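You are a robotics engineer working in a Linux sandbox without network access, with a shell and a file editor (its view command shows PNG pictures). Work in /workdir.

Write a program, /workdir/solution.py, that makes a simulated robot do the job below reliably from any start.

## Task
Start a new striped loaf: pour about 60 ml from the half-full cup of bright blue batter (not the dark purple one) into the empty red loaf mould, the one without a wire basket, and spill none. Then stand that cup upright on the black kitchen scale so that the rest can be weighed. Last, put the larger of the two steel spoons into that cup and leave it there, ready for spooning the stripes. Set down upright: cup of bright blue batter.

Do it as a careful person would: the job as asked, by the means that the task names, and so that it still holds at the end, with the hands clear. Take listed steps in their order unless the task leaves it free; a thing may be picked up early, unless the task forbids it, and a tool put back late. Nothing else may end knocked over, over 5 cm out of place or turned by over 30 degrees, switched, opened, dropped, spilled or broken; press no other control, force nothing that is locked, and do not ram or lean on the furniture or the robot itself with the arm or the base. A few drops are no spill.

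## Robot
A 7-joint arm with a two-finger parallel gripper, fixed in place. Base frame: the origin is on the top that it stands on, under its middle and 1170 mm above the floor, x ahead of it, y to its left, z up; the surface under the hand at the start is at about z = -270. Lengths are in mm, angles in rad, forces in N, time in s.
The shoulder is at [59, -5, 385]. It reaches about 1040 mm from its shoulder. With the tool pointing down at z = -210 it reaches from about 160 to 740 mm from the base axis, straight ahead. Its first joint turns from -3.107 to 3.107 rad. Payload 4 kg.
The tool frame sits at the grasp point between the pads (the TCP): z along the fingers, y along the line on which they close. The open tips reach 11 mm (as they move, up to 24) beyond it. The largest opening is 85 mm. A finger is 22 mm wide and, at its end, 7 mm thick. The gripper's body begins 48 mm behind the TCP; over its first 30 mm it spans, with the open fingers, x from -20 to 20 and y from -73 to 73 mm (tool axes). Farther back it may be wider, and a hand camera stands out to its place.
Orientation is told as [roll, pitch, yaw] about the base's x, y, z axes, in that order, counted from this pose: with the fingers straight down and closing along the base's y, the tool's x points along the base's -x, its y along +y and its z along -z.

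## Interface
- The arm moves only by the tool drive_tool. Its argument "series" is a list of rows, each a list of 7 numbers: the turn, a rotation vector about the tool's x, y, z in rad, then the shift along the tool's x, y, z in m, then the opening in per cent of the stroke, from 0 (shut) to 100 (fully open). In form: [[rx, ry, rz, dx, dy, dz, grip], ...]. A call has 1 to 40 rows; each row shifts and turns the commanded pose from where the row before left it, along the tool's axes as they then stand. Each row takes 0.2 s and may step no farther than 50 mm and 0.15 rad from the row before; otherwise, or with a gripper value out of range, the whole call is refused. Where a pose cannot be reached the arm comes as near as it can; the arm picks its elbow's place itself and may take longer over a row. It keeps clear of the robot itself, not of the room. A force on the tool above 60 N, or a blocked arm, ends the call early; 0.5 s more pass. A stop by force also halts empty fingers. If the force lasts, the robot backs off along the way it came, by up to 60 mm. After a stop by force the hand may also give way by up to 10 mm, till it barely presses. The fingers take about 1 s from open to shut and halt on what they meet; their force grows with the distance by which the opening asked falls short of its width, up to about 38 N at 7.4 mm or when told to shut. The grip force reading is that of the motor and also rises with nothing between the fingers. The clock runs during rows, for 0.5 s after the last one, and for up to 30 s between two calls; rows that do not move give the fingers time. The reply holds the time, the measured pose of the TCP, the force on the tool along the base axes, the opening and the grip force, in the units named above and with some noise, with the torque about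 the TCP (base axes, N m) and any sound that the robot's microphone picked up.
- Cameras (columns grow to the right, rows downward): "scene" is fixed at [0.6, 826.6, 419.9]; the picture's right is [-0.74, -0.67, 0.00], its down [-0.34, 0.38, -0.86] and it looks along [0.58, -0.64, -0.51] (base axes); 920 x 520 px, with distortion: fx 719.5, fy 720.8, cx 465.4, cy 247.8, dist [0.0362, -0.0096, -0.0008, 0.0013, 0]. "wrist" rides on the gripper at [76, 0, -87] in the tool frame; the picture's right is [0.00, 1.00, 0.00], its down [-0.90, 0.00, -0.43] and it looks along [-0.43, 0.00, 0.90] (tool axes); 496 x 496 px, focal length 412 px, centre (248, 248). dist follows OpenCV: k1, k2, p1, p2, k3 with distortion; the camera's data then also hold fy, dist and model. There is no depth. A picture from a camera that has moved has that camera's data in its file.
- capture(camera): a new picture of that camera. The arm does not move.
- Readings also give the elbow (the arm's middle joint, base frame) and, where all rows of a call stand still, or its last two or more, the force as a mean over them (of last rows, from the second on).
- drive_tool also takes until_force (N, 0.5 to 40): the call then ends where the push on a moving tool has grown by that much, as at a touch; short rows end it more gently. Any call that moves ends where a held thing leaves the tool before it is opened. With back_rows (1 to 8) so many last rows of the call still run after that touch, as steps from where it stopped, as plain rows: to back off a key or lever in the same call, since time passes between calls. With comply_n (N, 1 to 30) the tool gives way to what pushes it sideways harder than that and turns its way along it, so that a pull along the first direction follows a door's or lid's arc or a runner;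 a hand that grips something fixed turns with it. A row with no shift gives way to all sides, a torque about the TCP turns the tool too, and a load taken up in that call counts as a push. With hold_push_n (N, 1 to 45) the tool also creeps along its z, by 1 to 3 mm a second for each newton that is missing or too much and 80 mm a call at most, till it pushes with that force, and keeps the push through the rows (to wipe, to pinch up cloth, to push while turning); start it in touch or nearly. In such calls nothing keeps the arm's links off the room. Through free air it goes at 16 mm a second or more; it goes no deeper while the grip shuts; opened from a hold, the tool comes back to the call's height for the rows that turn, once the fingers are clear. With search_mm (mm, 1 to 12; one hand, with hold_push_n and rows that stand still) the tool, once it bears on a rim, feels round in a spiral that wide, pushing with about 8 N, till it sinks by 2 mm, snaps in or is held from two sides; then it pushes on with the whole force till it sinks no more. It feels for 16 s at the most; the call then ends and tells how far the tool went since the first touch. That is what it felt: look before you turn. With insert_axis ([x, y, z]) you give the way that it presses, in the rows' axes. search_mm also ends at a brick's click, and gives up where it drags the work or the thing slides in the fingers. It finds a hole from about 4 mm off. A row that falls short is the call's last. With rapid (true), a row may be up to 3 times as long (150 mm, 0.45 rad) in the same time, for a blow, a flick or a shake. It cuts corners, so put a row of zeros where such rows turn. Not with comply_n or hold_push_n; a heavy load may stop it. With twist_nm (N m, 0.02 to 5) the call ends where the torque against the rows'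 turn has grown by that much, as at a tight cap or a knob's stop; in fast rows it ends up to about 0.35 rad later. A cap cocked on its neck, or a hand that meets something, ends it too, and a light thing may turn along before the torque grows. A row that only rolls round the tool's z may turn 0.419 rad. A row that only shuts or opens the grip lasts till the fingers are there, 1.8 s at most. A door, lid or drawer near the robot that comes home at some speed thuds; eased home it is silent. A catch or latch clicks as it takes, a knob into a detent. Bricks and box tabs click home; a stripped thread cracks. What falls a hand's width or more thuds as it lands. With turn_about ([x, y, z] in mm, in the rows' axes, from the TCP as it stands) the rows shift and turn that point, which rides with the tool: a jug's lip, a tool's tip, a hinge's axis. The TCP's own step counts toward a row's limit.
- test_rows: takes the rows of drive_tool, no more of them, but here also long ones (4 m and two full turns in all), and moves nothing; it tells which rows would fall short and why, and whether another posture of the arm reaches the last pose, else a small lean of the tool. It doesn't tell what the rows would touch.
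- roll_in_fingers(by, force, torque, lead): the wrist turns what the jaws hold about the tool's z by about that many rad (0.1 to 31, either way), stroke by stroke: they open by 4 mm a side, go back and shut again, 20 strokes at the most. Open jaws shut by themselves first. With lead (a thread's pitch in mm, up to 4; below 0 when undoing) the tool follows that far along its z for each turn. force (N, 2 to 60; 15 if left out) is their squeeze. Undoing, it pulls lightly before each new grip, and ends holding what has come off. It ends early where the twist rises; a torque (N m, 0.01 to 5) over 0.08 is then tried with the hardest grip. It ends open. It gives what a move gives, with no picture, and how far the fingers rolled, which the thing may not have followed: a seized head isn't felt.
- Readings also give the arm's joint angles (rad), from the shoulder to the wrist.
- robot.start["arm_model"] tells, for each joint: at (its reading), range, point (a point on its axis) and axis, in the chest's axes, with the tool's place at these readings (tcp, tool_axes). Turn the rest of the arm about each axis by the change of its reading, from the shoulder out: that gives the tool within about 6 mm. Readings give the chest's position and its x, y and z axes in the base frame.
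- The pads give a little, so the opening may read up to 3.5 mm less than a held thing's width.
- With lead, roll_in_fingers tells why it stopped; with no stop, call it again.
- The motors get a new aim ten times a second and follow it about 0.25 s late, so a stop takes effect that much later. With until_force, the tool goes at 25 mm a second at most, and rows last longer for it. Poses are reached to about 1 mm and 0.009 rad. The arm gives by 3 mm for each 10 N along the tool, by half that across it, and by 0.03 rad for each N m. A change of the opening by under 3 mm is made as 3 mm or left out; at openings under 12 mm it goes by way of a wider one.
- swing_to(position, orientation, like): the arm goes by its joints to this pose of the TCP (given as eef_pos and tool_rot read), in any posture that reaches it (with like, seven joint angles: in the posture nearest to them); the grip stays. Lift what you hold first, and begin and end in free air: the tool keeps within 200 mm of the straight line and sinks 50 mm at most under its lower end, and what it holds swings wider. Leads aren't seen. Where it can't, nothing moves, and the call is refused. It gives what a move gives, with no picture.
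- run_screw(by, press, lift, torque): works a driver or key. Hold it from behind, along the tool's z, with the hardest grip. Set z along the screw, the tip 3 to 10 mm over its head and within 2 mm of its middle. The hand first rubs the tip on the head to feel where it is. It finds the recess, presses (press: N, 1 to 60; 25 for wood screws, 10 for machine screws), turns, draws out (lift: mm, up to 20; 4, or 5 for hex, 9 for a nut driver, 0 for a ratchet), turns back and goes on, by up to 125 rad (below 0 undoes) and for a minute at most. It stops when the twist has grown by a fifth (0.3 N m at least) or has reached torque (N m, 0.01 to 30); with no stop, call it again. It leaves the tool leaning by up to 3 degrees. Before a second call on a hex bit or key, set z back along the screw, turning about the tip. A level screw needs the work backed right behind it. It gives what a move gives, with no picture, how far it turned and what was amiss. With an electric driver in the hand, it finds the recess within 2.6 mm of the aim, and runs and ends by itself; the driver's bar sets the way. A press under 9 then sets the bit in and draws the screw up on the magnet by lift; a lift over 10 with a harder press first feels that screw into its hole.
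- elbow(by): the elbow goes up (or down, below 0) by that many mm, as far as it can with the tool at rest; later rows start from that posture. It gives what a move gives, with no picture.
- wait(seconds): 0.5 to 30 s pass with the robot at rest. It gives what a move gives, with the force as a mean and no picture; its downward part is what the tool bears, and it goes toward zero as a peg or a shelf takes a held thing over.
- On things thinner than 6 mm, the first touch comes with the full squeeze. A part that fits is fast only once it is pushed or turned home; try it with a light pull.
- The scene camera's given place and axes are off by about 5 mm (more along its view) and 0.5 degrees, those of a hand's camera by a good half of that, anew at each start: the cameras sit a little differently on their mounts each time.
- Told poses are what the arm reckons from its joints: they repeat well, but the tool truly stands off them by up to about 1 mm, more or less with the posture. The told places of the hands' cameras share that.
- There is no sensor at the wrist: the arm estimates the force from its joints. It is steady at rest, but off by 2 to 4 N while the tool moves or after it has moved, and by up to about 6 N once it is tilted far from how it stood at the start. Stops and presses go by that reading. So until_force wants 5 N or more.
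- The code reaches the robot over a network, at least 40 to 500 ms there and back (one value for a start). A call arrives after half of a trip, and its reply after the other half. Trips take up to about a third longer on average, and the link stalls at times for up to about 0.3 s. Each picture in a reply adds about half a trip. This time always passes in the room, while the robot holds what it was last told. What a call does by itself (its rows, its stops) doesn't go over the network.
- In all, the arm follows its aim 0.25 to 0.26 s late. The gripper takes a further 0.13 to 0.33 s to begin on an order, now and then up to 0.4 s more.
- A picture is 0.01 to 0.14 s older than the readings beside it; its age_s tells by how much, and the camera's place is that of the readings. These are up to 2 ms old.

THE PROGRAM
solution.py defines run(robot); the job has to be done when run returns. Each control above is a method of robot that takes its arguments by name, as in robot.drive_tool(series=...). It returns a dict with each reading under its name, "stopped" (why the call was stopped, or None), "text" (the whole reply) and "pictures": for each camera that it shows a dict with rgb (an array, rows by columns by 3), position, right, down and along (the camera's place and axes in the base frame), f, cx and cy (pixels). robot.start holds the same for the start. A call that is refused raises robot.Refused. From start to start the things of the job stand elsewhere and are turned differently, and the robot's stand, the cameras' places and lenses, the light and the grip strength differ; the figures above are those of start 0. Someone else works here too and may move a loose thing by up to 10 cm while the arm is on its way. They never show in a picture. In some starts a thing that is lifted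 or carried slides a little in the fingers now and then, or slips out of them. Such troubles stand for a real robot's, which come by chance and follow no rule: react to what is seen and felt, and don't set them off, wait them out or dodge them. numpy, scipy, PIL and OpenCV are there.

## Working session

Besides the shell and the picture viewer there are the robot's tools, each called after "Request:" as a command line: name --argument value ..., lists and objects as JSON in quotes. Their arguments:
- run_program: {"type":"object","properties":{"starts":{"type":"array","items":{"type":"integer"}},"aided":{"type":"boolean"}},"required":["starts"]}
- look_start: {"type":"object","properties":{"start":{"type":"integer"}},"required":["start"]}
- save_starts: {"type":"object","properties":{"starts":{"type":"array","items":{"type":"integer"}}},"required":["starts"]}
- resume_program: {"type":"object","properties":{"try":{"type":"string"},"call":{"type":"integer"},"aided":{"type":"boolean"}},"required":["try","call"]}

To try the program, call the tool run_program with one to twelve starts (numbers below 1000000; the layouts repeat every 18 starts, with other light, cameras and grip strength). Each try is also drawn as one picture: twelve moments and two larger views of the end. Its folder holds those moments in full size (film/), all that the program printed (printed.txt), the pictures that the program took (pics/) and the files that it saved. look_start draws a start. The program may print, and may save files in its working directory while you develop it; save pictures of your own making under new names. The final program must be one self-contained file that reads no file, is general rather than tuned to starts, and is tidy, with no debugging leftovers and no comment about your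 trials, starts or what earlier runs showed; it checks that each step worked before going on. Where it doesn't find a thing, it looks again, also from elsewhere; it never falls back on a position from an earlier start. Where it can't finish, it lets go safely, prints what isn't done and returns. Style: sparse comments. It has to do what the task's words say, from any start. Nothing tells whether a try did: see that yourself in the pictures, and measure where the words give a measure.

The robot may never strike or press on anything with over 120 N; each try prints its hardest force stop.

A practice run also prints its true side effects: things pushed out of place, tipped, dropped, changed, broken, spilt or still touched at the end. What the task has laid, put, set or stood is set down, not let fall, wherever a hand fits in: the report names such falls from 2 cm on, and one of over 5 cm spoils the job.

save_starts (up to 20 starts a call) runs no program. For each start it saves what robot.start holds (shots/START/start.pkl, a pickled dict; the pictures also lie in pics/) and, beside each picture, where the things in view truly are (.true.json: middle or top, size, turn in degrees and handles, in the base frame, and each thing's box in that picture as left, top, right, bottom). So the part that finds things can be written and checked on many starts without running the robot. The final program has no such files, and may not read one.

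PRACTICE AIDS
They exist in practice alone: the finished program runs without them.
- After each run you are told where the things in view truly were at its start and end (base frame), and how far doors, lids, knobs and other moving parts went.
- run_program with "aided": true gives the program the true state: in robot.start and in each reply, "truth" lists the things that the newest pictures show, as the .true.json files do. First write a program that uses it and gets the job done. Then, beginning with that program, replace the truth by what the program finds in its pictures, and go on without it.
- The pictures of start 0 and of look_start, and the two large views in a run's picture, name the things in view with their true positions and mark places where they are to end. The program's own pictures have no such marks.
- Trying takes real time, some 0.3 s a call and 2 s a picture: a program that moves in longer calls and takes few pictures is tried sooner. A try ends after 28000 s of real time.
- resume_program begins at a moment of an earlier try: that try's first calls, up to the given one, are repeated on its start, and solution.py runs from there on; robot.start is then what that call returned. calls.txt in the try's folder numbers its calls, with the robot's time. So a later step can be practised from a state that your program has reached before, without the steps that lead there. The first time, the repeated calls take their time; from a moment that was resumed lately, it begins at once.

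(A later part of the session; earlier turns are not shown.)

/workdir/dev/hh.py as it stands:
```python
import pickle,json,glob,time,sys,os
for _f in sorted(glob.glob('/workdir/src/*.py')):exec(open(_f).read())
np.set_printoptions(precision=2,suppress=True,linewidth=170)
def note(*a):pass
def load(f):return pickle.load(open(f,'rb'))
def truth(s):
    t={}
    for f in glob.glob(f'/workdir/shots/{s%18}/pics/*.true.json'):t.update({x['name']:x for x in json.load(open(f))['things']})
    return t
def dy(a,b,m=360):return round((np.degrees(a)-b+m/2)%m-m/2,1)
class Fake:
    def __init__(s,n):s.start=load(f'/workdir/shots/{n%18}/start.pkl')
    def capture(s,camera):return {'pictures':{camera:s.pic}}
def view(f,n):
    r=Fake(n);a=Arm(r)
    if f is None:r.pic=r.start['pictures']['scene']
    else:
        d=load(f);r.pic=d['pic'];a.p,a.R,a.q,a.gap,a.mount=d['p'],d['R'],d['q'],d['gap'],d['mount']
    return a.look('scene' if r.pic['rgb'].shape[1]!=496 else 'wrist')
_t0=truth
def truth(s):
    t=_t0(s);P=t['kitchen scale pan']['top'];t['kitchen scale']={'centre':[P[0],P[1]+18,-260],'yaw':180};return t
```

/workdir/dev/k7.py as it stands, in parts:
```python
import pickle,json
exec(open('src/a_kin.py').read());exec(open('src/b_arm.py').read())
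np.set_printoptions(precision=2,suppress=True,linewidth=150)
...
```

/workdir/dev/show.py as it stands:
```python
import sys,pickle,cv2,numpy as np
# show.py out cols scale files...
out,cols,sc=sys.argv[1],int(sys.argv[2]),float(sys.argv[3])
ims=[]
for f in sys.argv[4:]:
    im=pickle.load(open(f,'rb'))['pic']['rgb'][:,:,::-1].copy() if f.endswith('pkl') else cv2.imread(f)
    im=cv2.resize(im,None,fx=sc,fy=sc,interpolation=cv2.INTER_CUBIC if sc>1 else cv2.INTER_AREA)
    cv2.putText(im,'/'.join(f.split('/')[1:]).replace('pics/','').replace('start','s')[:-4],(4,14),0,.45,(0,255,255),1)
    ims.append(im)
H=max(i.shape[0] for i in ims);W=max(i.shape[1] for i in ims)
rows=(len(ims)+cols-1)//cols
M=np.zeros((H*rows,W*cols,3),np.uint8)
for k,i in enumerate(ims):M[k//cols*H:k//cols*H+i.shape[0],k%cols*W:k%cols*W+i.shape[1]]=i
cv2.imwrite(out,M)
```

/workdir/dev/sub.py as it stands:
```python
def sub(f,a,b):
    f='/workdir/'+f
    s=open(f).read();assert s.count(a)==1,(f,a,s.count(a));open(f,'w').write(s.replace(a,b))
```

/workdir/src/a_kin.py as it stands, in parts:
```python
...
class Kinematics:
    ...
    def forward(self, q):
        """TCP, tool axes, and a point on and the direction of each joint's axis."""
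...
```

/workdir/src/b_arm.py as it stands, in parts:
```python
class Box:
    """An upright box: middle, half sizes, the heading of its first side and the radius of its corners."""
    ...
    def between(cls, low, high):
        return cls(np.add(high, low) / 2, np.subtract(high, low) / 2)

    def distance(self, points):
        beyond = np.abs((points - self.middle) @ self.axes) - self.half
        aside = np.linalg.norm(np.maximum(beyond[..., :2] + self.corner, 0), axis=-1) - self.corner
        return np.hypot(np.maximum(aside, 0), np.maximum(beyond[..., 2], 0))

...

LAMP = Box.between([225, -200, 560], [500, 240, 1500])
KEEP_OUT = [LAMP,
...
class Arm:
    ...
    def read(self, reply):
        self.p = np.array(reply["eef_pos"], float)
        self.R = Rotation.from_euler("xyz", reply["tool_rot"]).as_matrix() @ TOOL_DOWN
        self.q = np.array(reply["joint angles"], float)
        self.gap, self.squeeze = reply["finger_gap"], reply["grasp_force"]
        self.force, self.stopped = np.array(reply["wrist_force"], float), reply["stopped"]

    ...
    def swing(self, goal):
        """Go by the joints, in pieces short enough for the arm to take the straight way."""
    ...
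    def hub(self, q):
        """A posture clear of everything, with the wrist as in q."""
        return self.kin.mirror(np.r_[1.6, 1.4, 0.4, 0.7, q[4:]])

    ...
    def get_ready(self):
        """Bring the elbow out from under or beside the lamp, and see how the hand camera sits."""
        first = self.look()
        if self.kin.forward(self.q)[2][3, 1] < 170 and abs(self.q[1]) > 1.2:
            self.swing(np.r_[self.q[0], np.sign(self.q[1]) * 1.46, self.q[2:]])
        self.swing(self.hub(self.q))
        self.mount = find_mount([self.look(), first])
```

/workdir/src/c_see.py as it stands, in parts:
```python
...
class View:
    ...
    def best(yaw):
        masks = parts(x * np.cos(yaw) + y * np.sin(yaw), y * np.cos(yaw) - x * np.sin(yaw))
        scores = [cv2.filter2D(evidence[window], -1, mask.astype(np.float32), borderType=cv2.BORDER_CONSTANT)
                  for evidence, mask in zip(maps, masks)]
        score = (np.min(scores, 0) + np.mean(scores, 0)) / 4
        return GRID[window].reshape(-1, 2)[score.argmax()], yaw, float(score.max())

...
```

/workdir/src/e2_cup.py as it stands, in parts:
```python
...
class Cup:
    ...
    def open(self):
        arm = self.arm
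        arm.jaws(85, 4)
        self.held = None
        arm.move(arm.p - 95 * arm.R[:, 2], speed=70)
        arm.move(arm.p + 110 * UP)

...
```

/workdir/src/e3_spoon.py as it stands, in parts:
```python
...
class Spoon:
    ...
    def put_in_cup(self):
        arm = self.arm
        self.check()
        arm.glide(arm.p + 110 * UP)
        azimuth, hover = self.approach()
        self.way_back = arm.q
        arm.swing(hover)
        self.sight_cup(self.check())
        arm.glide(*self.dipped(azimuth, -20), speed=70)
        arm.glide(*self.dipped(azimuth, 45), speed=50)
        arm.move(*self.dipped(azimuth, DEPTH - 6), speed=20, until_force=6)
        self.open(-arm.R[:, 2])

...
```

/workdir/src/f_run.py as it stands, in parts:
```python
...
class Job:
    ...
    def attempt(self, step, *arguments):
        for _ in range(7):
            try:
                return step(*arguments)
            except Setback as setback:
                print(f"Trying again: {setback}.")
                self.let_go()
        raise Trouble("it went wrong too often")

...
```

View /tmp/m.png

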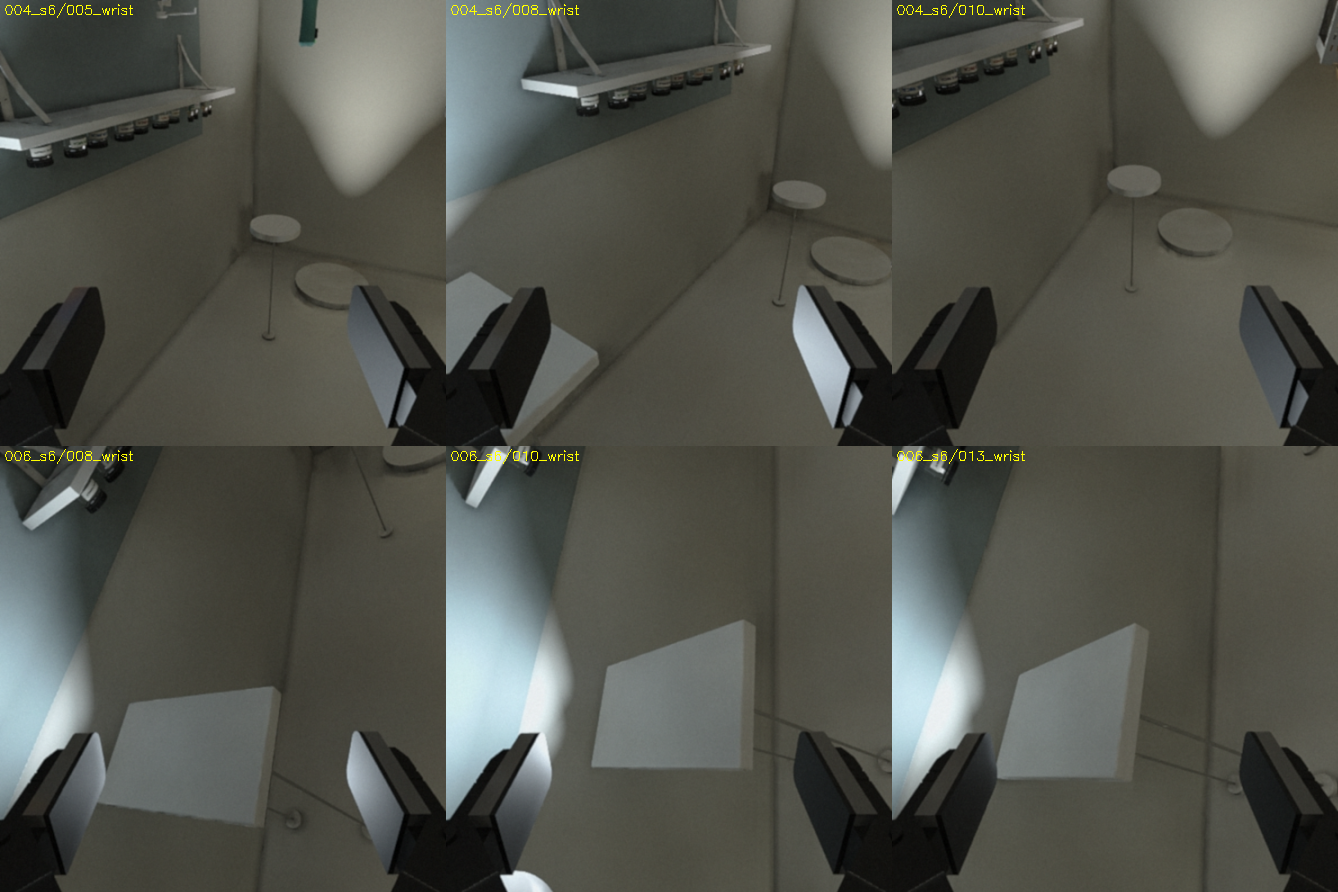

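```bash
cd /workdir && python3 - <<'E'
exec(open('dev/sub.py').read())
f='src/b_arm.py'
sub(f,'''        self.swing(self.hub(self.q))
        self.mount''','''        hub = self.hub(self.q)
        self.swing(np.r_[hub[0], self.q[1:]])
        self.swing(hub)
        self.mount''')
sub(f,'Bring the elbow out from','Turn the elbow out from')
sub(f,'LAMP = Box.between([225, -200, 560], [500, 240, 1500])','LAMP = Box.between([210, -215, 555], [515, 255, 1500])')
E
cat > dev/l2.py <<'E'
exec(open('/workdir/dev/hh.py').read())
import re
a=Arm(Fake(0))
for d in sorted(sum((glob.glob(g) for g in sys.argv[1:]),[])):
    s=int(d.split('start')[1]);o=np.r_[np.array(truth(s)['kitchen scale pan']['top'][:2])-[420,182],0]
    L=Box.between(o+[278,-195,578],o+[498,188,603]);last=None;best={}
    for l in open(d+'/moves.txt'):
        if l[0]=='#':continue
        q=np.array([float(x) for x in re.search(r'q\[(.*?)\]',l).group(1).split()])
        if last is not None:
            k='ready' if 'get_ready' in l else 'rest'
            for x in np.linspace(last,q,8):
                J=a.kin.forward(x)[2];best[k]=min(best.get(k,(1e9,)),(L.distance(np.vstack([np.linspace(J[1],J[3],20),np.linspace(J[3],J[5],15)])).min().round(),l.split()[1]))
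        last=q
    print(d[5:],[(int(v[0]),v[1]) for v in best.values()],end=' | ')
E
python3 dev/l2.py 'runs/026*' 'runs/022*'; echo; grep -h "leant" runs/02*/moves.txt | cut -c1-200
```

```text
022_start0 [(84, 'work.get_ready'), (123, 'take.locate')] | 022_start10 [(49, 'work.get_ready'), (150, 'put_spoon.put_in_cup')] | 022_start20 [(69, 'work.get_ready'), (97, 'take.locate')] | 022_start22 [(74, 'work.get_ready'), (128, 'take.locate')] | 022_start24 [(130, 'work.get_ready'), (117, 'take.locate')] | 022_start26 [(86, 'work.get_ready'), (82, 'work.AFTER_POUR')] | 022_start29 [(91, 'work.get_ready'), (99, 'take.locate')] | 022_start3 [(68, 'work.get_ready'), (131, 'take.locate')] | 022_start30 [(65, 'work.get_ready'), (160, 'put_spoon.put_in_cup')] | 022_start34 [(87, 'work.get_ready'), (124, 'put_spoon.put_in_cup')] | 026_start54 [(82, 'work.get_ready'), (125, 'attempt.poured')] | 026_start56 [(112, 'work.get_ready'), (97, 'attempt.poured')] | 026_start57 [(88, 'work.get_ready'), (132, 'attempt.poured')] | 026_start58 [(32, 'work.get_ready'), (60, 'let_go')] | 026_start59 [(171, 'work.get_ready'), (115, 'attempt.poured')] | 026_start60 [(33, 'work.get_ready'), (92, 'attempt.poured')] | 026_start64 [(78, 'work.get_ready'), (154, 'survey.locate')] | 026_start69 [(79, 'work.get_ready'), (90, 'let_go.open')] | 026_start70 [(90, 'work.get_ready'), (120, 'survey.locate')] | 
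2.8 work.get_ready [416.4 399.4 138.1] q[ 0.87  0.79 -0.01  1.62  0.11  0.65  2.29] F[-0.2  2.2  1.8] gap 85.2 0.0 the arm was blocked; the commanded pose is now the measured one ['the upper arm leant
3.8 let_go [416.9 397.6 138.5] q[ 0.87  0.79 -0.01  1.62  0.11  0.65  2.29] F[-1.7  1.1  0.6] gap 85.2 0.1  ['the upper arm leant on something, up to 5 N']
```

```bash
cd /workdir && awk '/# pool/{p=1} p' runs/026_start56/moves.txt | sed -e 's/q\[[^]]*\]//' -e 's/; the commanded.*//' | grep -v "find_scale\|find_cup" | cut -c1-150 | head -90
```

```text
# pool 54.0 V0 210.7
165.1 take.locate [444.3 539.6  28.8]  F[2.6 1.3 0.9] gap 85.1 0.1  
# 24_take.locate_w
# find_spoon [654. 522.] 0.3 0.59
# fit_spoon [ 654.6  519.9 -270. ] [ 3.9  0.  16.2] 0.41
# plan 0.0 1 [ 400.  480. -270.] 38 -42.0 [ 0. 45.]
172.7 take.fetch [572.3 532.6 -16.1]  F[ 2.4 -0.3 -0.1] gap 85.1 0.0  
175.2 take.fetch [ 606.9  506.7 -109.2]  F[1.6 0.9 1.4] gap 85.1 0.1  
176.9 take.fetch [ 607.9  505.6 -199.4]  F[2.5 0.1 2.3] gap 85.1 0.1  
# 25_take.fetch_w
# fit_spoon [ 655.5  519.3 -269.9] [-5.1 -0.  15.5] 0.67
180.1 fetch.jaws [ 607.7  505.6 -199.7]  F[3.2 0.4 1.4] gap 34.0 0.1  
181.8 take.fetch [ 608.5  506.2 -236.4]  F[1.8 0.6 1. ] gap 34.0 0.1  
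183.3 take.fetch [ 608.2  505.7 -243.7]  F[ 2.6 -0.4  0.9] gap 34.0 0.1  
185.7 fetch.jaws [ 608.   505.9 -243.6]  F[2.6 0.1 1.4] gap 10.3 32.5  
186.8 take.fetch [ 607.7  505.5 -236.1]  F[ 1.6  0.1 -2. ] gap 10.3 32.8  
188.4 take.fetch [ 559.2  492.8 -235.6]  F[ 2.6 -1.3 -0.8] gap 10.3 32.6  
189.9 take.fetch [ 511.   478.2 -236.4]  F[ 4.   0.3 -1.2] gap 10.3 33.2  
191.6 take.fetch [ 463.6  464.4 -236.6]  F[ 1.9  0.9 -0.2] gap 10.3 32.8  
192.9 take.fetch [ 417.5  452.6 -236.4]  F[ 2.8  1.8 -0.3] gap 10.3 32.5  
194.2 take.fetch [ 371.4  438.7 -236.6]  F[ 2.7 -0.2  1.3] gap 10.3 33.4  
# 26_put_in_cup.check_w
# fit_spoon [ 398.7  478.4 -261.8] [-1.  -1.5 54.8] 0.75
197.9 put_spoon.put_in_cup [ 371.7  439.2 -125.9]  F[ 2.3 -0.2 -2. ] gap 0.0 25.6 stopped in row 6: the held thing left the tool
200.3 open.jaws [ 371.7  439.3 -126. ]  F[ 2.3  0.1 -1.9] gap 34.7 0.0  
202.6 let_go.open [371.6 439.5 -65.7]  F[ 1.7 -0.4 -1.3] gap 34.7 0.0  
204.4 let_go.open [371.8 438.9  -5.6]  F[ 0.5  0.7 -2.2] gap 85.1 0.1  
207.3 on_pan.locate [381.5 773.9 161.6]  F[ 3.2 -2.1 -2.8] gap 85.1 0.0  
210.8 on_pan.locate [ 68.  954.9 451.9]  F[ 3.4 -3.5 -1. ] gap 85.1 0.0  
214.3 on_pan.locate [348.1 850.1 279. ]  F[ 2.5 -2.4  0. ] gap 85.1 0.1  
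217.1 on_pan.locate [428.4 564.9  91.5]  F[ 3.2 -0.2 -0.3] gap 85.1 0.1  
219.8 on_pan.locate [312.8 250.   29. ]  F[2.5 1.5 1. ] gap 85.1 0.1  
# 27_on_pan.locate_w
223.0 take.locate [251.5 450.4  28.9]  F[ 1.5 -1.  -0.5] gap 85.1 0.0  
# 28_take.locate_w
# find_spoon [394. 474.] 0.96 0.65
# fit_spoon [ 395.4  473.3 -270. ] [-1.2 -0.  53.6] 0.42
# plan 0.0 1 [ 400.  480. -270.] 1 -42.0 [ 0. 45.]
229.6 take.fetch [392.2 425.3  18.4]  F[0.8 0.  0.1] gap 85.1 0.0  
232.5 take.fetch [435.9 434.9 -32.9]  F[ 2.5 -0.6  0.1] gap 85.1 0.0  
235.4 take.fetch [ 365.8  433.5 -109.5]  F[ 3.5  0.8 -0.8] gap 85.1 0.1  
237.1 take.fetch [ 366.1  434.  -199.5]  F[ 2.  -0.4  0.1] gap 85.1 0.1  
# 29_take.fetch_w
# fit_spoon [ 397.5  474.3 -270. ] [-2.2  0.  53.8] 0.65
240.2 fetch.jaws [ 366.2  434.  -199.1]  F[ 2.  -0.4  0. ] gap 33.6 0.0  
241.9 take.fetch [ 367.8  434.9 -236.6]  F[ 1.8 -0.8 -0.7] gap 33.6 0.0  
243.5 take.fetch [ 368.8  434.5 -244.4]  F[ 0.7  0.8 -0.9] gap 33.6 0.0  
245.8 fetch.jaws [ 368.7  434.4 -244.4]  F[ 0.9  1.1 -0.4] gap 10.3 32.6  
246.9 take.fetch [ 369.1  435.3 -236.1]  F[ 1.4  0.6 -1.9] gap 10.3 32.7  
248.0 take.fetch [ 367.1  434.4 -237.1]  F[ 2.7  0.1 -1.5] gap 10.3 32.7  
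249.0 take.fetch [ 368.5  436.6 -235.6]  F[ 2.3 -1.2 -1.3] gap 10.3 32.8  
249.9 take.fetch [ 369.   437.5 -236.4]  F[ 2.6  0.2 -1.2] gap 10.3 32.9  
250.8 take.fetch [ 371.1  438.8 -236.2]  F[ 1.6 -1.2 -1.8] gap 10.3 32.7  
251.8 take.fetch [ 371.9  439.5 -236.1]  F[-0.2 -0.1 -1.2] gap 10.3 33.0  
# 30_put_in_cup.check_w
# fit_spoon [ 399.5  478.2 -260.8] [-2.  -1.2 54.3] 0.75
255.4 put_spoon.put_in_cup [ 371.1  440.  -126.8]  F[ 1.8  0.  -1.6] gap 0.0 26.4 stopped in row 6: the held thing left the tool
257.5 open.jaws [ 371.1  440.3 -126.7]  F[ 1.7  0.  -1.8] gap 34.7 0.1  
259.9 let_go.open [370.7 440.2 -66.8]  F[ 0.4 -1.  -2.1] gap 34.7 0.1  
261.7 let_go.open [371.  439.4  -6.8]  F[ 2.   0.6 -1.2] gap 85.1 0.0  
265.2 on_pan.locate [362.9 780.7 161. ]  F[ 2.5 -1.6 -0.8] gap 85.1 0.1  
268.1 on_pan.locate [ 60.1 954.6 450.7]  F[ 3.3 -3.7 -1.7] gap 85.1 0.1  
271.0 on_pan.locate [342.1 854.7 280.4]  F[ 1.7 -2.   0.6] gap 85.1 0.1  
274.0 on_pan.locate [428.3 568.2  92.4]  F[2.5 1.3 0. ] gap 85.1 0.1  
276.9 on_pan.locate [313.9 249.8  28.6]  F[2.9 1.  2.1] gap 85.1 0.0  
# 31_on_pan.locate_w
280.2 take.locate [253.  450.4  28.3]  F[ 3.1 -0.6  0.9] gap 85.1 0.1  
# 32_take.locate_w
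# find_spoon [394. 476.] 0.96 0.67
# fit_spoon [ 394.   473.5 -270. ] [ 4.1  0.  54.7] 0.39
# plan 0.0 1 [ 400.  480. -270.] 0 -42.0 [ 0. 45.]
287.5 take.fetch [397.  423.8  18.1]  F[ 2.4 -1.7 -0.1] gap 85.1 0.0  
290.5 take.fetch [439.7 434.  -32.6]  F[3.1 0.9 1. ] gap 85.1 0.0  
294.2 take.fetch [ 365.1  433.5 -109.1]  F[ 2.9 -0.6 -1.6] gap 85.1 0.1  
295.9 take.fetch [ 365.8  433.9 -199.7]  F[ 1.2 -0.8  1.5] gap 85.1 0.1  
# 33_take.fetch_w
# fit_spoon [ 396.9  475.3 -270. ] [ 0.5  0.  54. ] 0.64
299.3 fetch.jaws [ 366.5  433.6 -199.6]  F[ 1.5 -0.2  0.1] gap 34.5 0.1  
301.0 take.fetch [ 367.5  436.1 -236.6]  F[ 1.5 -0.3  0.6] gap 34.5 0.1  
302.5 take.fetch [ 368.4  435.2 -243.6]  F[ 2.4 -1.   0.7] gap 34.5 0.1  
304.8 fetch.jaws [ 368.4  435.  -243.8]  F[ 2.5 -1.2  0.6] gap 10.3 32.5  
305.9 take.fetch [ 368.9  435.7 -235.4]  F[ 1.1 -0.1 -2.4] gap 10.3 33.2  
306.9 take.fetch [ 366.3  433.7 -237.7]  F[ 1.1  0.4 -1.4] gap 10.3 32.8  
308.6 take.fetch [ 367.9  435.9 -236.2]  F[ 1.3  0.5 -1.1] gap 10.3 32.8  
310.2 take.fetch [ 369.6  438.9 -235.4]  F[0.9 0.7 0.2] gap 10.3 33.4  
311.1 take.fetch [ 370.9  438.3 -236.5]  F[ 1.8 -1.3 -0.8] gap 10.3 32.8  
312.1 take.fetch [ 371.1  439.1 -236.1]  F[ 1.1 -0.1 -2.2] gap 10.3 32.6  
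# 34_put_in_cup.check_w
# fit_spoon [ 398.5  478.4 -261.5] [ 0.9 -1.1 54.9] 0.74
315.8 put_spoon.put_in_cup [ 371.5  439.8 -125.2]  F[ 1.2 -0.5 -1.7] gap 0.0 24.1 stopped in row 6: the held thing left the tool
```

```bash
cd /workdir && cat > dev/s9.py <<'E'
import glob,re,sys
for d in sorted(sum((glob.glob(g) for g in sys.argv[1:]),[])):
    L=open(d+'/moves.txt').read().split('\n');tr=[];out=[]
    for i,l in enumerate(L):
        if l.startswith('# track_rim'):
            a=[float(x) for x in re.findall(r'-?\d+\.\d*',l)];tr.append((a[0],a[2]))
        if l.startswith('# plan'):out.append('\n   plan '+' '.join(l.split()[2:4])+' '+l.split(']')[1].strip()+']')
        if 'fetch.jaws' in l and float(l.split('gap ')[1].split()[0])<20:out.append('gap'+l.split('gap ')[1].split()[0])
        if 'left the tool' in l:out.append('LEFT('+l.split()[1]+')')
        if l.startswith('# fit_spoon') and 'check' in L[i-1]:
            g=[x for x in L[:i] if x and x[0]!='#'][-1].split('gap ')[1].split()[0];out.append(f'chk g{g} f{l.split()[-1]}')
        if l.startswith('# sight') or l.startswith('# handle') or l.startswith('# pool'):out.append(re.sub(' +',' ',l[2:]))
        if 'put_in_cup' in l and 'gap' in l and 'push' in l:out.append('TOUCH z'+l.split(']')[0].split()[-1])
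    sl=[round(((a[0]-b[0])**2+(a[1]-b[1])**2)**.5) for a,b in zip(tr,tr[1:])]
    print(d[5:],'cup slides',sl,' '.join(out))
E
python3 dev/s9.py 'runs/026*' 'runs/022*' | cut -c1-260; cat src/d_spoon.py
```

```text
022_start0 cup slides [0, 3, 0, 1, 0] 
   plan 0.0 0 0 0.0 [180.  46.] gap8.0 
   plan 0.0 1 -150 0.0 [ 0. 90.] gap0.0 handle_score 0.31 
   plan 0.0 1 -146 0.0 [ 0. 90.] gap7.6 
   plan 0.0 1 -10 -42.0 [ 0. 45.] gap10.4 chk g10.4 f0.62 chk g10.4 f0.7 handle_score 0.59
022_start10 cup slides [1, 0, 0, 0, 4] 
   plan 0.0 1 43 -42.0 [ 0. 45.] gap10.4 chk g10.4 f0.75 chk g10.4 f0.67 handle_score 0.59
022_start20 cup slides [0, 0, 0, 0, 0] 
   plan 0.0 1 38 -42.0 [ 0. 45.] gap10.3 chk g10.3 f0.71 chk g10.3 f0.68 handle_score 0.56
022_start22 cup slides [0, 0, 0, 0, 0] 
   plan 24.0 1 43 0.0 [24. 58.] gap2.3 
   plan 0.0 1 30 -42.0 [ 0. 45.] gap10.1 handle_score 0.44
022_start24 cup slides [0, 0, 1, 0, 0] 
   plan 24.0 0.5 -65 0.0 [204.  70.] gap2.3 
   plan 0.0 1 -41 -42.0 [ 0. 45.] gap10.4 chk g10.4 f0.71 chk g10.4 f0.65 handle_score 0.65
022_start26 cup slides [0, 1, 0, 0, 0] 
   plan 0.0 0.5 -57 0.0 [180.  70.] gap7.9 
   plan 0.0 1 -58 -42.0 [ 0. 45.] gap10.4 chk g10.4 f0.63 chk g10.4 f0.73 handle_score 0.39 
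   plan 0.0 1 0 -42.0 [ 0. 45.] gap10.8 chk g10.8 f0.7 chk g10.8 f0.61 handle_score 0.59
022_start29 cup slides [0, 0, 1, 0, 0] 
   plan 0.0 1 56 -42.0 [ 0. 45.] gap10.5 chk g10.5 f0.7 chk g10.5 f0.75 handle_score 0.65
022_start3 cup slides [0, 0, 1, 3, 3] 
   plan 0.0 1 32 -42.0 [ 0. 45.] gap10.5 chk g10.5 f0.67 chk g10.5 f0.66 handle_score 0.64
022_start30 cup slides [0, 0, 0, 0, 7] 
   plan 0.0 1 54 -42.0 [ 0. 45.] gap10.4 chk g10.4 f0.66 chk g10.4 f0.68 handle_score 0.69
022_start34 cup slides [0, 7, 0, 5, 2] 
   plan 0.0 0.5 -69 0.0 [180.  58.] gap7.9 
   plan 0.0 1 -75 -42.0 [ 0. 45.] gap10.8 chk g10.8 f0.38 chk g10.4 f0.63 handle_score 0.59
026_start54 cup slides [0, 3, 0, 5, 1, 0] pool 54.6 V0 211.6 
   plan 0.0 0 0 0.0 [180.  38.] gap7.2 
   plan 0.0 1 -150 0.0 [ 0. 90.] 
   plan 0.0 1 -147 0.0 [ 0. 90.] gap7.6 
   plan 0.0 1 0 -42.0 [ 0. 45.] gap10.4 chk g10.4 f0.67 LEFT(put_spoon.put_in_cup) 
   plan 0.0 1 0 -42.0 [ 0. 45.] gap10.4 chk g10.4 f0.71 chk g10.4 f0.69 sight [1.59 0.62 0. ] 0.88 sight [-0.07 -0.46 0. ] 0.88 handle_score 0.5
026_start56 cup slides [0, 0, 1, 0, 0, 0] pool 54.0 V0 210.7 
   plan 0.0 1 38 -42.0 [ 0. 45.] gap10.3 chk g10.3 f0.75 LEFT(put_spoon.put_in_cup) 
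   plan 0.0 1 1 -42.0 [ 0. 45.] gap10.3 chk g10.3 f0.75 LEFT(put_spoon.put_in_cup) 
   plan 0.0 1 0 -42.0 [ 0. 45.] gap10.3 chk g10.3 f0.74 LEFT(put_spoon.put_in_cup) 
   plan 0.0 1 0 0.0 [ 0. 90.] gap7.1 
   plan 0.0 1 3 -42.0 [ 0. 45.] gap10.3 chk g10.3 f0.74 chk g10.3 f0.73 sight [0.59 1.02 0. ] 0.95 sight [-6.05 7.39 0. ] 0.87 handle_score 0.67
026_start57 cup slides [0, 0, 0, 0, 0, 0] pool 55.4 V0 213.5 
   plan -12.0 1 44 -42.0 [-12.  45.] gap10.5 
   plan 0.0 1 -2 -42.0 [ 0. 45.] gap10.5 chk g10.5 f0.69 chk g10.5 f0.58 sight [-1.11 3.74 0. ] 0.93 sight [-3.39 1.52 0. ] 0.92 handle_score 0.65
026_start58 cup slides [] 
026_start59 cup slides [0, 3, 0, 0, 0, 0] pool 54.7 V0 213.5 
   plan 24.0 0 0 0.0 [204.  46.]
026_start60 cup slides [0, 1, 0, 0, 0, 0] pool 61.2 V0 211.6 
   plan 24.0 0.5 -65 0.0 [204.  70.] gap2.3 
   plan 0.0 1 -38 -42.0 [ 0. 45.] gap10.4 chk g10.4 f0.64 chk g10.4 f0.72 sight [ 0.77 -0.79 0. ] 0.87 sight [-2.75 2.2 0. ] 0.95 handle_score 0.68
026_start64 cup slides [0, 0, 0, 0, 0, 0] pool 59.8 V0 211.6 
   plan 0.0 1 39 -42.0 [ 0. 45.] gap10.3 chk g10.3 f0.7 chk g10.3 f0.69 sight [-1.6 -1.07 0. ] 0.91 sight [-0.01 0.03 0. ] 0.89 handle_score 0.58
026_start69 cup slides [0, 1, 1, 0, 0, 0] pool 56.4 V0 209.8 
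   plan 34.0 1 43 0.0 [34. 58.] 
   plan 0.0 1 70 -42.0 [ 0. 45.] gap10.4 chk g10.4 f0.44 LEFT(put_spoon.put_in_cup) 
   plan 0.0 1 -21 -42.0 [ 0. 45.] gap10.8 chk g10.8 f0.46 chk g10.8 f0.66 sight [-1.22 -1.7 0. ] 0.76 sight [ 0.34 -0.36 0. ] 0.81 handle_score 0.55
026_start70 cup slides [0, 0, 1, 1, 2, 0] pool 54.2 V0 210.7 
   plan 0.0 0 0 0.0 [180.  46.] gap7.5 
   plan 0.0 1 -143 0.0 [ 0. 90.] gap7.5 
   plan 0.0 1 1 -42.0 [ 0. 45.] gap10.5 chk g10.5 f0.65 chk g10.5 f0.59 sight [ 1.86 -1.58 0. ] 0.93 sight [-0.32 0.08 0. ] 0.85 handle_score 0.6


# Half of the spoon's outline as it lies, from the handle's end to the bowl's tip: along, across, height.
SPOON = np.array([[-94.5, 0, 2], [-92.5, 4, 2], [-88, 6, 2], [-70, 6, 4], [-50, 5.2, 6.5], [-25, 4.5, 9.5],
                  [0, 3.2, 14], [22, 2.7, 15.5], [32, 3.5, 16], [36, 8.5, 15], [42, 14.3, 15], [50, 18.1, 14],
                  [62, 19.8, 14], [72, 18, 14], [82, 14.3, 14], [90, 8.5, 14], [94, 0, 13.5]])
SPOON_TIP = SPOON[-1]


def spoon_strips():
    """Points just inside, just outside and well outside the spoon's outline, every 5 mm along it."""
    whole = np.vstack([SPOON, SPOON[-2::-1] * [1, -1, 1]])
    lengths = np.r_[0, np.linalg.norm(np.diff(whole, axis=0), axis=1).cumsum()]
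    before, after = (np.column_stack([np.interp(np.arange(2, lengths[-1], 5) + shift, lengths, k) for k in whole.T])
                     for shift in (-1, 1))
    return (before + after) / 2 + unit(np.cross(UP, after - before)) * np.array([-0.7, 0.7, 2.1])[:, None, None]


def edge_scores(view, strips, origins, axes):
    """For each pose of an outline, how well it follows edges that have plain ground beyond them."""
    pixels = view.pixels(origins[:, None, None] + np.einsum("nij,spj->nspi", axes, strips, optimize=True))
    inner, outer, beyond = np.moveaxis(np.stack([pick(plane, pixels) for plane in view.shades], -1), 1, 0)
    edge, clutter = (np.minimum(np.abs(other - outer).mean(-1) / 0.3, 1) for other in (inner, beyond))
    seen = pick(view.clear, pixels).min(1)
    return ((edge - 0.6 * clutter) * seen).sum(1) / np.maximum(seen.sum(1), 0.6 * strips.shape[1])


def fit_spoon(view, spoon, pivot, reach):
    """Refine the spoon's middle and axes, shifted along and turned about its axes as far as the reach says."""
    strips, step = spoon_strips() - pivot, np.array([1.5, 1.0, 1.5, 0.1, 0.012, 0.012])

    def poses(changes):
        changes = np.atleast_2d(changes) * step * (np.array(reach) > 0)
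        return spoon[0] + (pivot + changes[:, :3]) @ spoon[1].T, spoon[1] @ turn(changes[:, 3:])

    grid = np.array(list(product(*(np.arange(-count, count + 1) for count in reach // step))))
    best = grid[edge_scores(view, strips, *poses(grid)).argmax()]
    fit = minimize(lambda x: -edge_scores(view, strips, *poses(x))[0], best, method="Nelder-Mead",
                   options={"initial_simplex": best + np.eye(7, 6) - 0.3, "maxfev": 250})
    (origin,), (axes,) = poses(fit.x)
    return (origin - axes @ pivot, axes), -fit.fun


def handle_score(view, rim):
    """How well a spoon's handle shows that rises from the bottom of the cup and leans on its rim."""
    strips = spoon_strips()
    strips = strips[:, strips[0, :, 0] < 20] - SPOON_TIP
    tips = at_height(np.mgrid[-28:29:2.8, -28:29:2.8].reshape(2, -1).T, -DEPTH)
    tips = tips[np.hypot(tips[:, 0], tips[:, 1]) < 29]
    best = 0.0
    for rests in np.split((BORE - 2) * ring(UP, rad(np.arange(0, 360, 1.5))), 20):
        along = unit(tips - rests[:, None]).reshape(-1, 3)
        across = unit(np.cross(UP, along))
        axes = np.stack([along, across, np.cross(along, across)], -1)
        best = max(best, edge_scores(view, strips, rim + np.tile(tips, (len(rests), 1)), axes).max())
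    return best
```

```bash
cd /workdir && for s in 56 69; do echo == $s; grep -v "^# find" runs/026_start$s/moves.txt | tail -22 | sed -e 's/q\[[^]]*\]//' -e 's/; the commanded.*//' | cut -c1-150 | head -17; done; grep -B1 -A4 "stand.check" runs/026_start69/moves.txt | sed -e 's/q\[[^]]*\]//'| cut -c1-150; python3 dev/show.py /tmp/m.png 4 0.75 $(ls runs/026_start56/*.pkl | tail -3) runs/026_start56/film/11*.png $(ls runs/026_start69/*.pkl | tail -4)
```

```text
== 56
418.2 take.fetch [ 368.8  437.4 -236. ]  F[ 2.4 -0.3 -1.9] gap 10.3 32.8  
419.9 take.fetch [ 369.8  437.9 -237.2]  F[0.8 0.7 1.2] gap 10.3 32.9  
420.8 take.fetch [ 370.9  439.3 -235.6]  F[ 1.6  1.  -1.3] gap 10.3 33.0  
422.4 take.fetch [ 370.9  439.2 -235.9]  F[ 1.9  0.1 -1.6] gap 10.3 32.9  
423.4 take.fetch [ 372.7  439.7 -236. ]  F[ 2.1 -0.1 -1. ] gap 10.3 32.6  
# 40_put_in_cup.check_w
# fit_spoon [ 403.1  478.8 -262.2] [-10.5   0.6  51.6] 0.74
426.9 put_spoon.put_in_cup [ 372.2  440.2 -126.1]  F[ 1.8 -1.1 -3. ] gap 10.3 32.8  
430.2 put_spoon.put_in_cup [333.8 352.8 -98.8]  F[ 0.2  1.  -0.3] gap 10.3 32.9  
433.4 put_spoon.put_in_cup [413.4 179.8  28.7]  F[1.2 1.5 0.4] gap 10.3 32.5  
# 41_put_in_cup.check_w
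# fit_spoon [417.  180.3 -23.8] [-18.8  63.2 135.2] 0.73
# sight [0.59 1.02 0.  ] 0.95
437.1 put_spoon.put_in_cup [447.1 155.9   0.2]  F[ 0.3 -0.2  1.4] gap 10.3 32.9  
439.8 put_spoon.put_in_cup [441.4 159.8 -64.8]  F[0.6 0.  2.5] gap 10.3 33.0  
444.1 put_spoon.put_in_cup [ 438.3  161.4 -110.9]  F[ 0.9 -0.4  4.3] gap 10.3 32.5  
446.2 open.jaws [ 438.   161.7 -111.8]  F[2.2 1.3 1.8] gap 34.7 0.0  
== 69
248.5 take.fetch [ 314.8  458.3 -236.3]  F[-2.5  3.   0.2] gap 10.8 38.6  
249.3 take.fetch [ 328.6  453.9 -236.3]  F[-2.4  2.7 -0.2] gap 10.8 38.6  
250.0 take.fetch [ 342.3  449.3 -236.8]  F[-2.8  2.9  0. ] gap 10.8 39.3  
250.8 take.fetch [ 356.8  443.9 -236.2]  F[-3.7  3.3 -0.3] gap 10.8 38.8  
251.5 take.fetch [ 371.8  441.  -236.6]  F[-2.6  3.7  0.5] gap 10.8 38.5  
# 33_put_in_cup.check_w
# fit_spoon [ 395.6  475.1 -265.1] [ 2.3  4.  57.2] 0.46
254.8 put_spoon.put_in_cup [ 371.2  440.4 -125. ]  F[-2.9  3.4 -0.4] gap 10.8 39.1  
258.1 put_spoon.put_in_cup [ 331.8  368.  -101. ]  F[-1.9  1.8 -1.2] gap 10.8 38.8  
261.3 put_spoon.put_in_cup [423.6 191.7  22.2]  F[-1.1  0.2 -2.1] gap 10.8 38.9  
# 34_put_in_cup.check_w
# fit_spoon [428.7 190.  -30.7] [ -3.8  67.1 144.9] 0.66
# sight [-1.22 -1.7   0.  ] 0.76
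264.5 put_spoon.put_in_cup [455.5 161.5   0.5]  F[ 0.   0.5 -1.3] gap 10.8 38.6  
267.0 put_spoon.put_in_cup [451.4 166.1 -64.6]  F[-0.1  1.1  0. ] gap 10.4 38.7  
271.2 put_spoon.put_in_cup [ 446.5  167.5 -111.1]  F[-0.3  1.3 -0.1] gap 10.4 38.1  
273.1 open.jaws [ 446.5  167.5 -111.1]  F[-0.3  1.4  0.4] gap 35.1 0.0  
124.9 weigh.stand [ 418.1  191.1 -171.7]  F[-0.3  3.1 -1.2] gap 76.0 19.9  
# 21_stand.check_w
# track_rim [39.51  0.81 -9.89] [ 0.91  0.02 -0.41] 0.8
126.4 weigh.stand [ 416.7  191.  -186.5]  F[-0.2  1.7 -0.7] gap 76.0 20.0  
128.4 weigh.stand [ 418.7  191.3 -192.7]  F[0.  2.2 0.1] gap 76.0 19.9  
130.1 open.jaws [ 418.7  191.3 -192.8]  F[0.3 2.2 1.1] gap 85.3 0.1  
```

View /tmp/m.png

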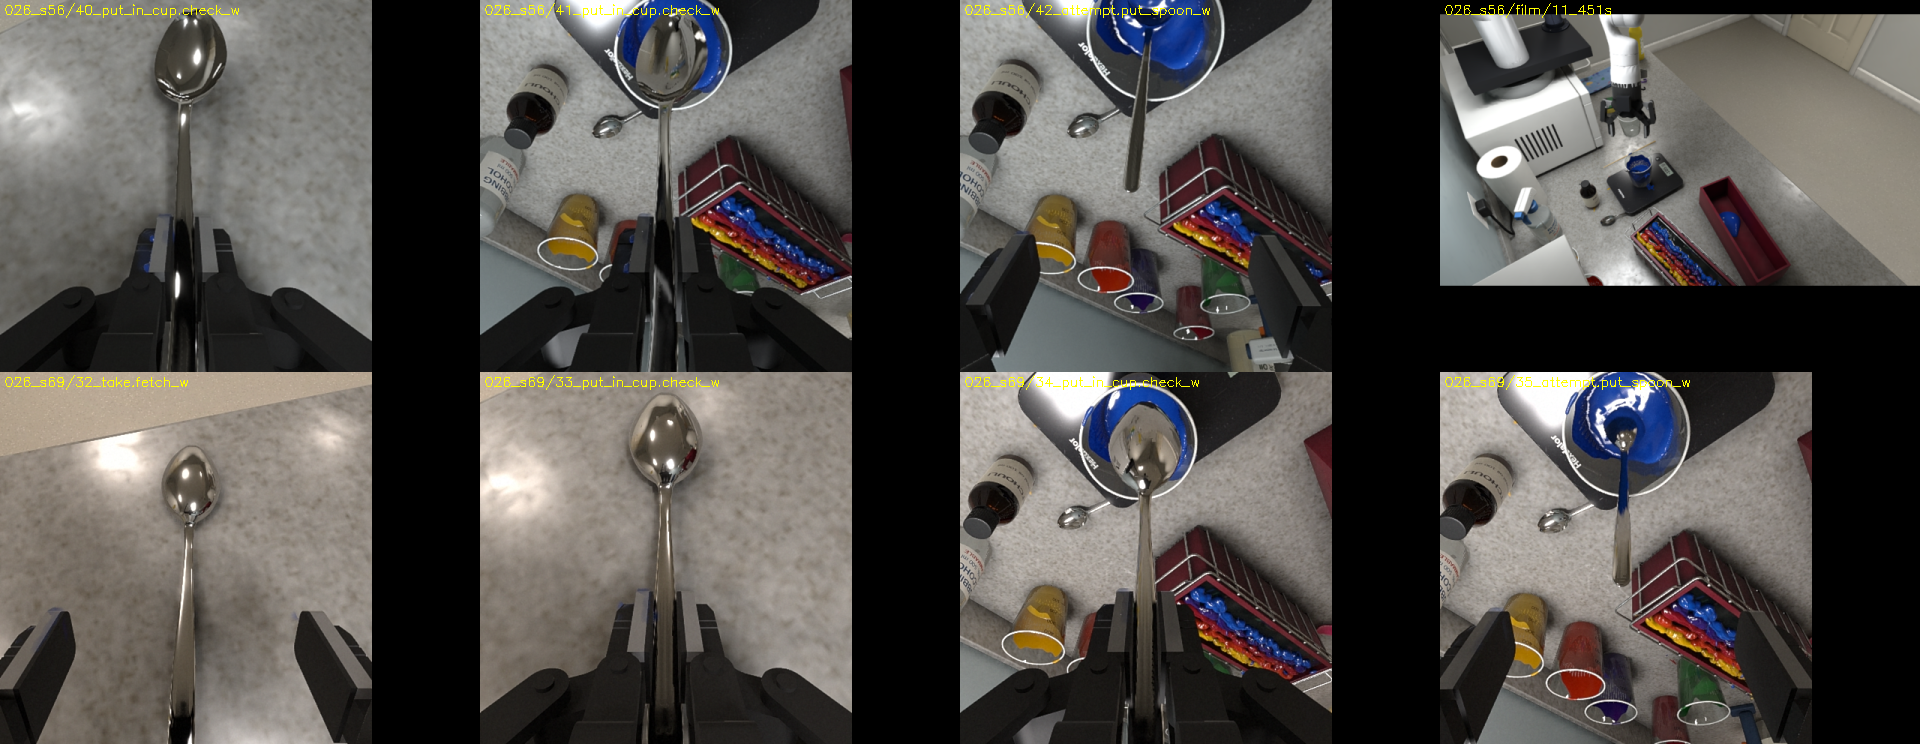

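```bash
cd /workdir && python3 - <<'E'
exec(open('dev/sub.py').read())
sub('src/e3_spoon.py','DEPTH - 6), speed=20','DEPTH - 11), speed=20')
sub('src/f_run.py','range(7)','range(10)')
E
for s in 54 59 69; do echo == $s; grep -E "find_spoon|fit_spoon|plan" runs/026_start$s/moves.txt | cut -c1-90 | head -12; done; python3 dev/show.py /tmp/m.png 4 0.8 $(ls runs/026_start59/*.pkl | tail -2) $(ls runs/026_start69/*take.[lf]*.pkl | sed -n '2,7p'); sed -n '/^class View/,/^def ring/p' src/c_see.py | head -5
```

```text
== 54
# find_spoon [684. 530.] -2.72 0.6
# fit_spoon [ 687.4  531.4 -269.6] [ -16.7    0.  -155.8] 0.33
# plan 0.0 0 [ 400.  480. -270.] 0 0.0 [180.  38.]
# fit_spoon [ 682.6  525.5 -269.6] [   4.    -0.1 -154.1] 0.66
# find_spoon [404. 484.] -2.74 0.63
# fit_spoon [ 404.7  481.3 -270. ] [   2.5   -0.  -155.4] 0.42
# plan 0.0 1 [ 400.  480. -270.] -150 0.0 [ 0. 90.]
# fit_spoon [ 399.   485.4 -270. ] [  -0.1   -0.  -158.7] 0.06
# find_spoon [384. 558.] -2.76 0.71
# fit_spoon [ 382.5  557.9 -270. ] [  -5.1    0.  -157.9] 0.44
# plan 0.0 1 [ 400.  480. -270.] -147 0.0 [ 0. 90.]
# fit_spoon [ 383.2  558.8 -269.9] [  -4.5    0.  -157.5] 0.59
== 59
# find_spoon [676. 528.] -3.11 0.49
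# fit_spoon [ 677.9  526.3 -270. ] [  -1.     0.  -177.5] 0.58
# plan 24.0 0 [ 400.  480. -270.] 0 0.0 [204.  46.]
# fit_spoon [ 681.   530.5 -270. ] [  3.    0.1 178.1] 0.08
# find_spoon [730. 468.] -3.14 0.38
# fit_spoon [ 728.1  464.  -269.8] [  12.    -0.4 -176. ] 0.55
== 69
# find_spoon [530. 566.] -0.38 0.7
# fit_spoon [ 531.8  565.5 -270. ] [  3.2   0.  -22.5] 0.52
# plan 34.0 1 [ 400.  480. -270.] 43 0.0 [34. 58.]
# fit_spoon [ 526.   559.  -269.7] [-13.1  -0.2 -24.3] 0.06
# find_spoon [450. 518.] -0.28 0.58
# fit_spoon [ 450.6  517.7 -269.8] [ 12.   -0.  -15.8] 0.47
# plan 0.0 1 [ 400.  480. -270.] 70 -42.0 [ 0. 45.]
# fit_spoon [ 448.5  510.5 -269.7] [ -9.3  -0.3 -19. ] 0.52
# fit_spoon [ 404.8  485.7 -262.5] [ 1.   0.2 53.5] 0.44
# find_spoon [312. 512.] 1.29 0.65
# fit_spoon [ 312.   512.3 -270. ] [ 1.6 -0.  76. ] 0.44
# plan 0.0 1 [ 400.  480. -270.] -21 -42.0 [ 0. 45.]
class View:
    """A picture with its camera; what the hand hides of it is masked."""

    def __init__(self, picture, p, R):
        self.rgb = balanced(cv2.GaussianBlur(picture["rgb"].astype(np.float32), (0, 0), 0.7))
```

View /tmp/m.png

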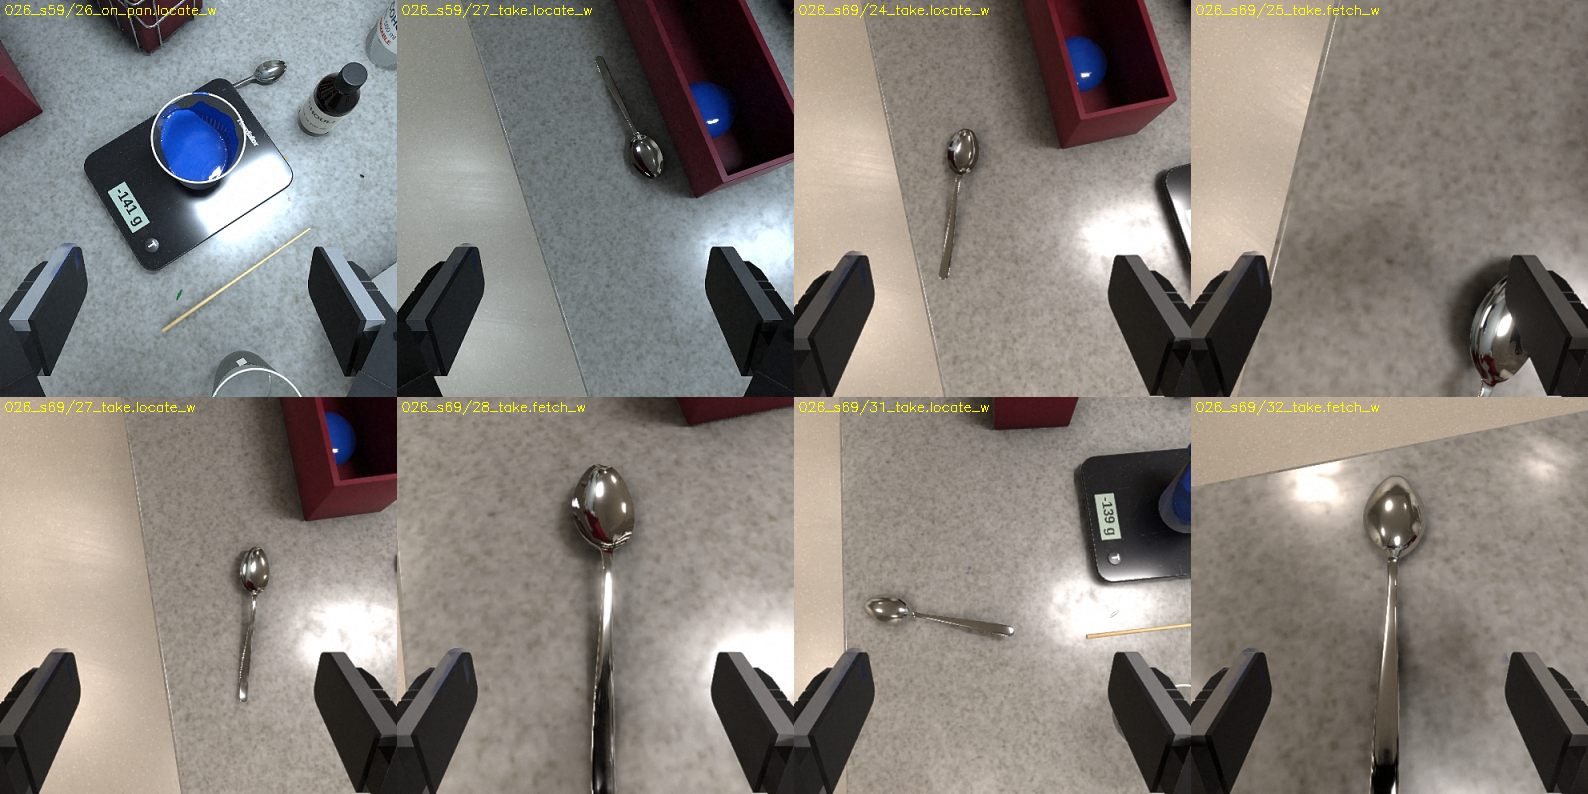

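```bash
cd /workdir && grep -B5 -A3 "left the tool" runs/026_start69/moves.txt | sed -e 's/q\[[^]]*\]//' | cut -c1-220;  grep -h -B2 "left the tool" runs/021*/moves.txt runs/026_start54/moves.txt | sed -e 's/q\[[^]]*\]//' | cut -c1-220; grep -c thud runs/026*/moves.txt | tr '\n' ' '
```

```text
195.2 take.fetch [ 372.3  455.8 -236.7]  F[-2.   3.7  0. ] gap 10.4 38.3  
196.3 take.fetch [ 372.6  439.4 -235.8]  F[-2.5  3.7  0.5] gap 10.4 38.7  
# 29_put_in_cup.check_w
# fit_spoon [ 404.8  485.7 -262.5] [ 1.   0.2 53.5] 0.44
199.5 put_spoon.put_in_cup [ 372.4  439.6 -126.3]  F[-3.1  3.6 -0.5] gap 10.4 39.2  
201.1 put_spoon.put_in_cup [ 356.7  442.6 -124.2]  F[-1.9  3.4  0.7] gap 0.0 31.5 the held thing left the tool; the commanded pose is now the measured one 
203.2 open.jaws [ 356.6  442.7 -124.2]  F[-1.8  2.4  0.4] gap 34.9 0.0  
205.4 let_go.open [356.3 442.7 -64. ]  F[-2.2  2.9  0.2] gap 34.9 0.0  
207.0 let_go.open [356.9 442.1  -4.1]  F[-2.9  2.9  0.4] gap 85.3 0.0  
293.6 put_spoon.take_spoon [ 371.1  439.3 -237.1]  F[-2.2 -1.1 -1.7] gap 2.9 32.6  
# 45_put_spoon.take_spoon_w
295.5 put_spoon [ 371.1  439.5 -197. ]  F[-2.7 -1.   0.6] gap 0.0 30.4 stopped in row 4: the held thing left the tool; the commanded pose is now the measured one 
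--
102.2 put_spoon [ 543.5  495.2 -196.1]  F[0.4 0.2 0.2] gap 10.4 40.3  
# 20_put_spoon_w
103.9 put_spoon [543.6 496.  -84. ]  F[-1.6 -0.8  1.8] gap 0.0 32.8 stopped in row 6: the held thing left the tool; the commanded pose is now the measured one ['heard: thud']
--
# 33_put_in_cup.check_w
# fit_spoon [ 399.2  478.6 -261.8] [-2.6 -1.  55.1] 0.67
301.3 put_spoon.put_in_cup [ 371.6  439.6 -126.8]  F[1.3 0.3 1.6] gap 0.0 28.7 stopped in row 6: the held thing left the tool; the commanded pose is now the measured one 
runs/026_start54/moves.txt:0 runs/026_start56/moves.txt:1 runs/026_start57/moves.txt:0 runs/026_start58/moves.txt:0 runs/026_start59/moves.txt:0 runs/026_start60/moves.txt:0 runs/026_start64/moves.txt:0 runs/026_start69/moves.txt:0 runs/026_start70/moves.txt:0 
```

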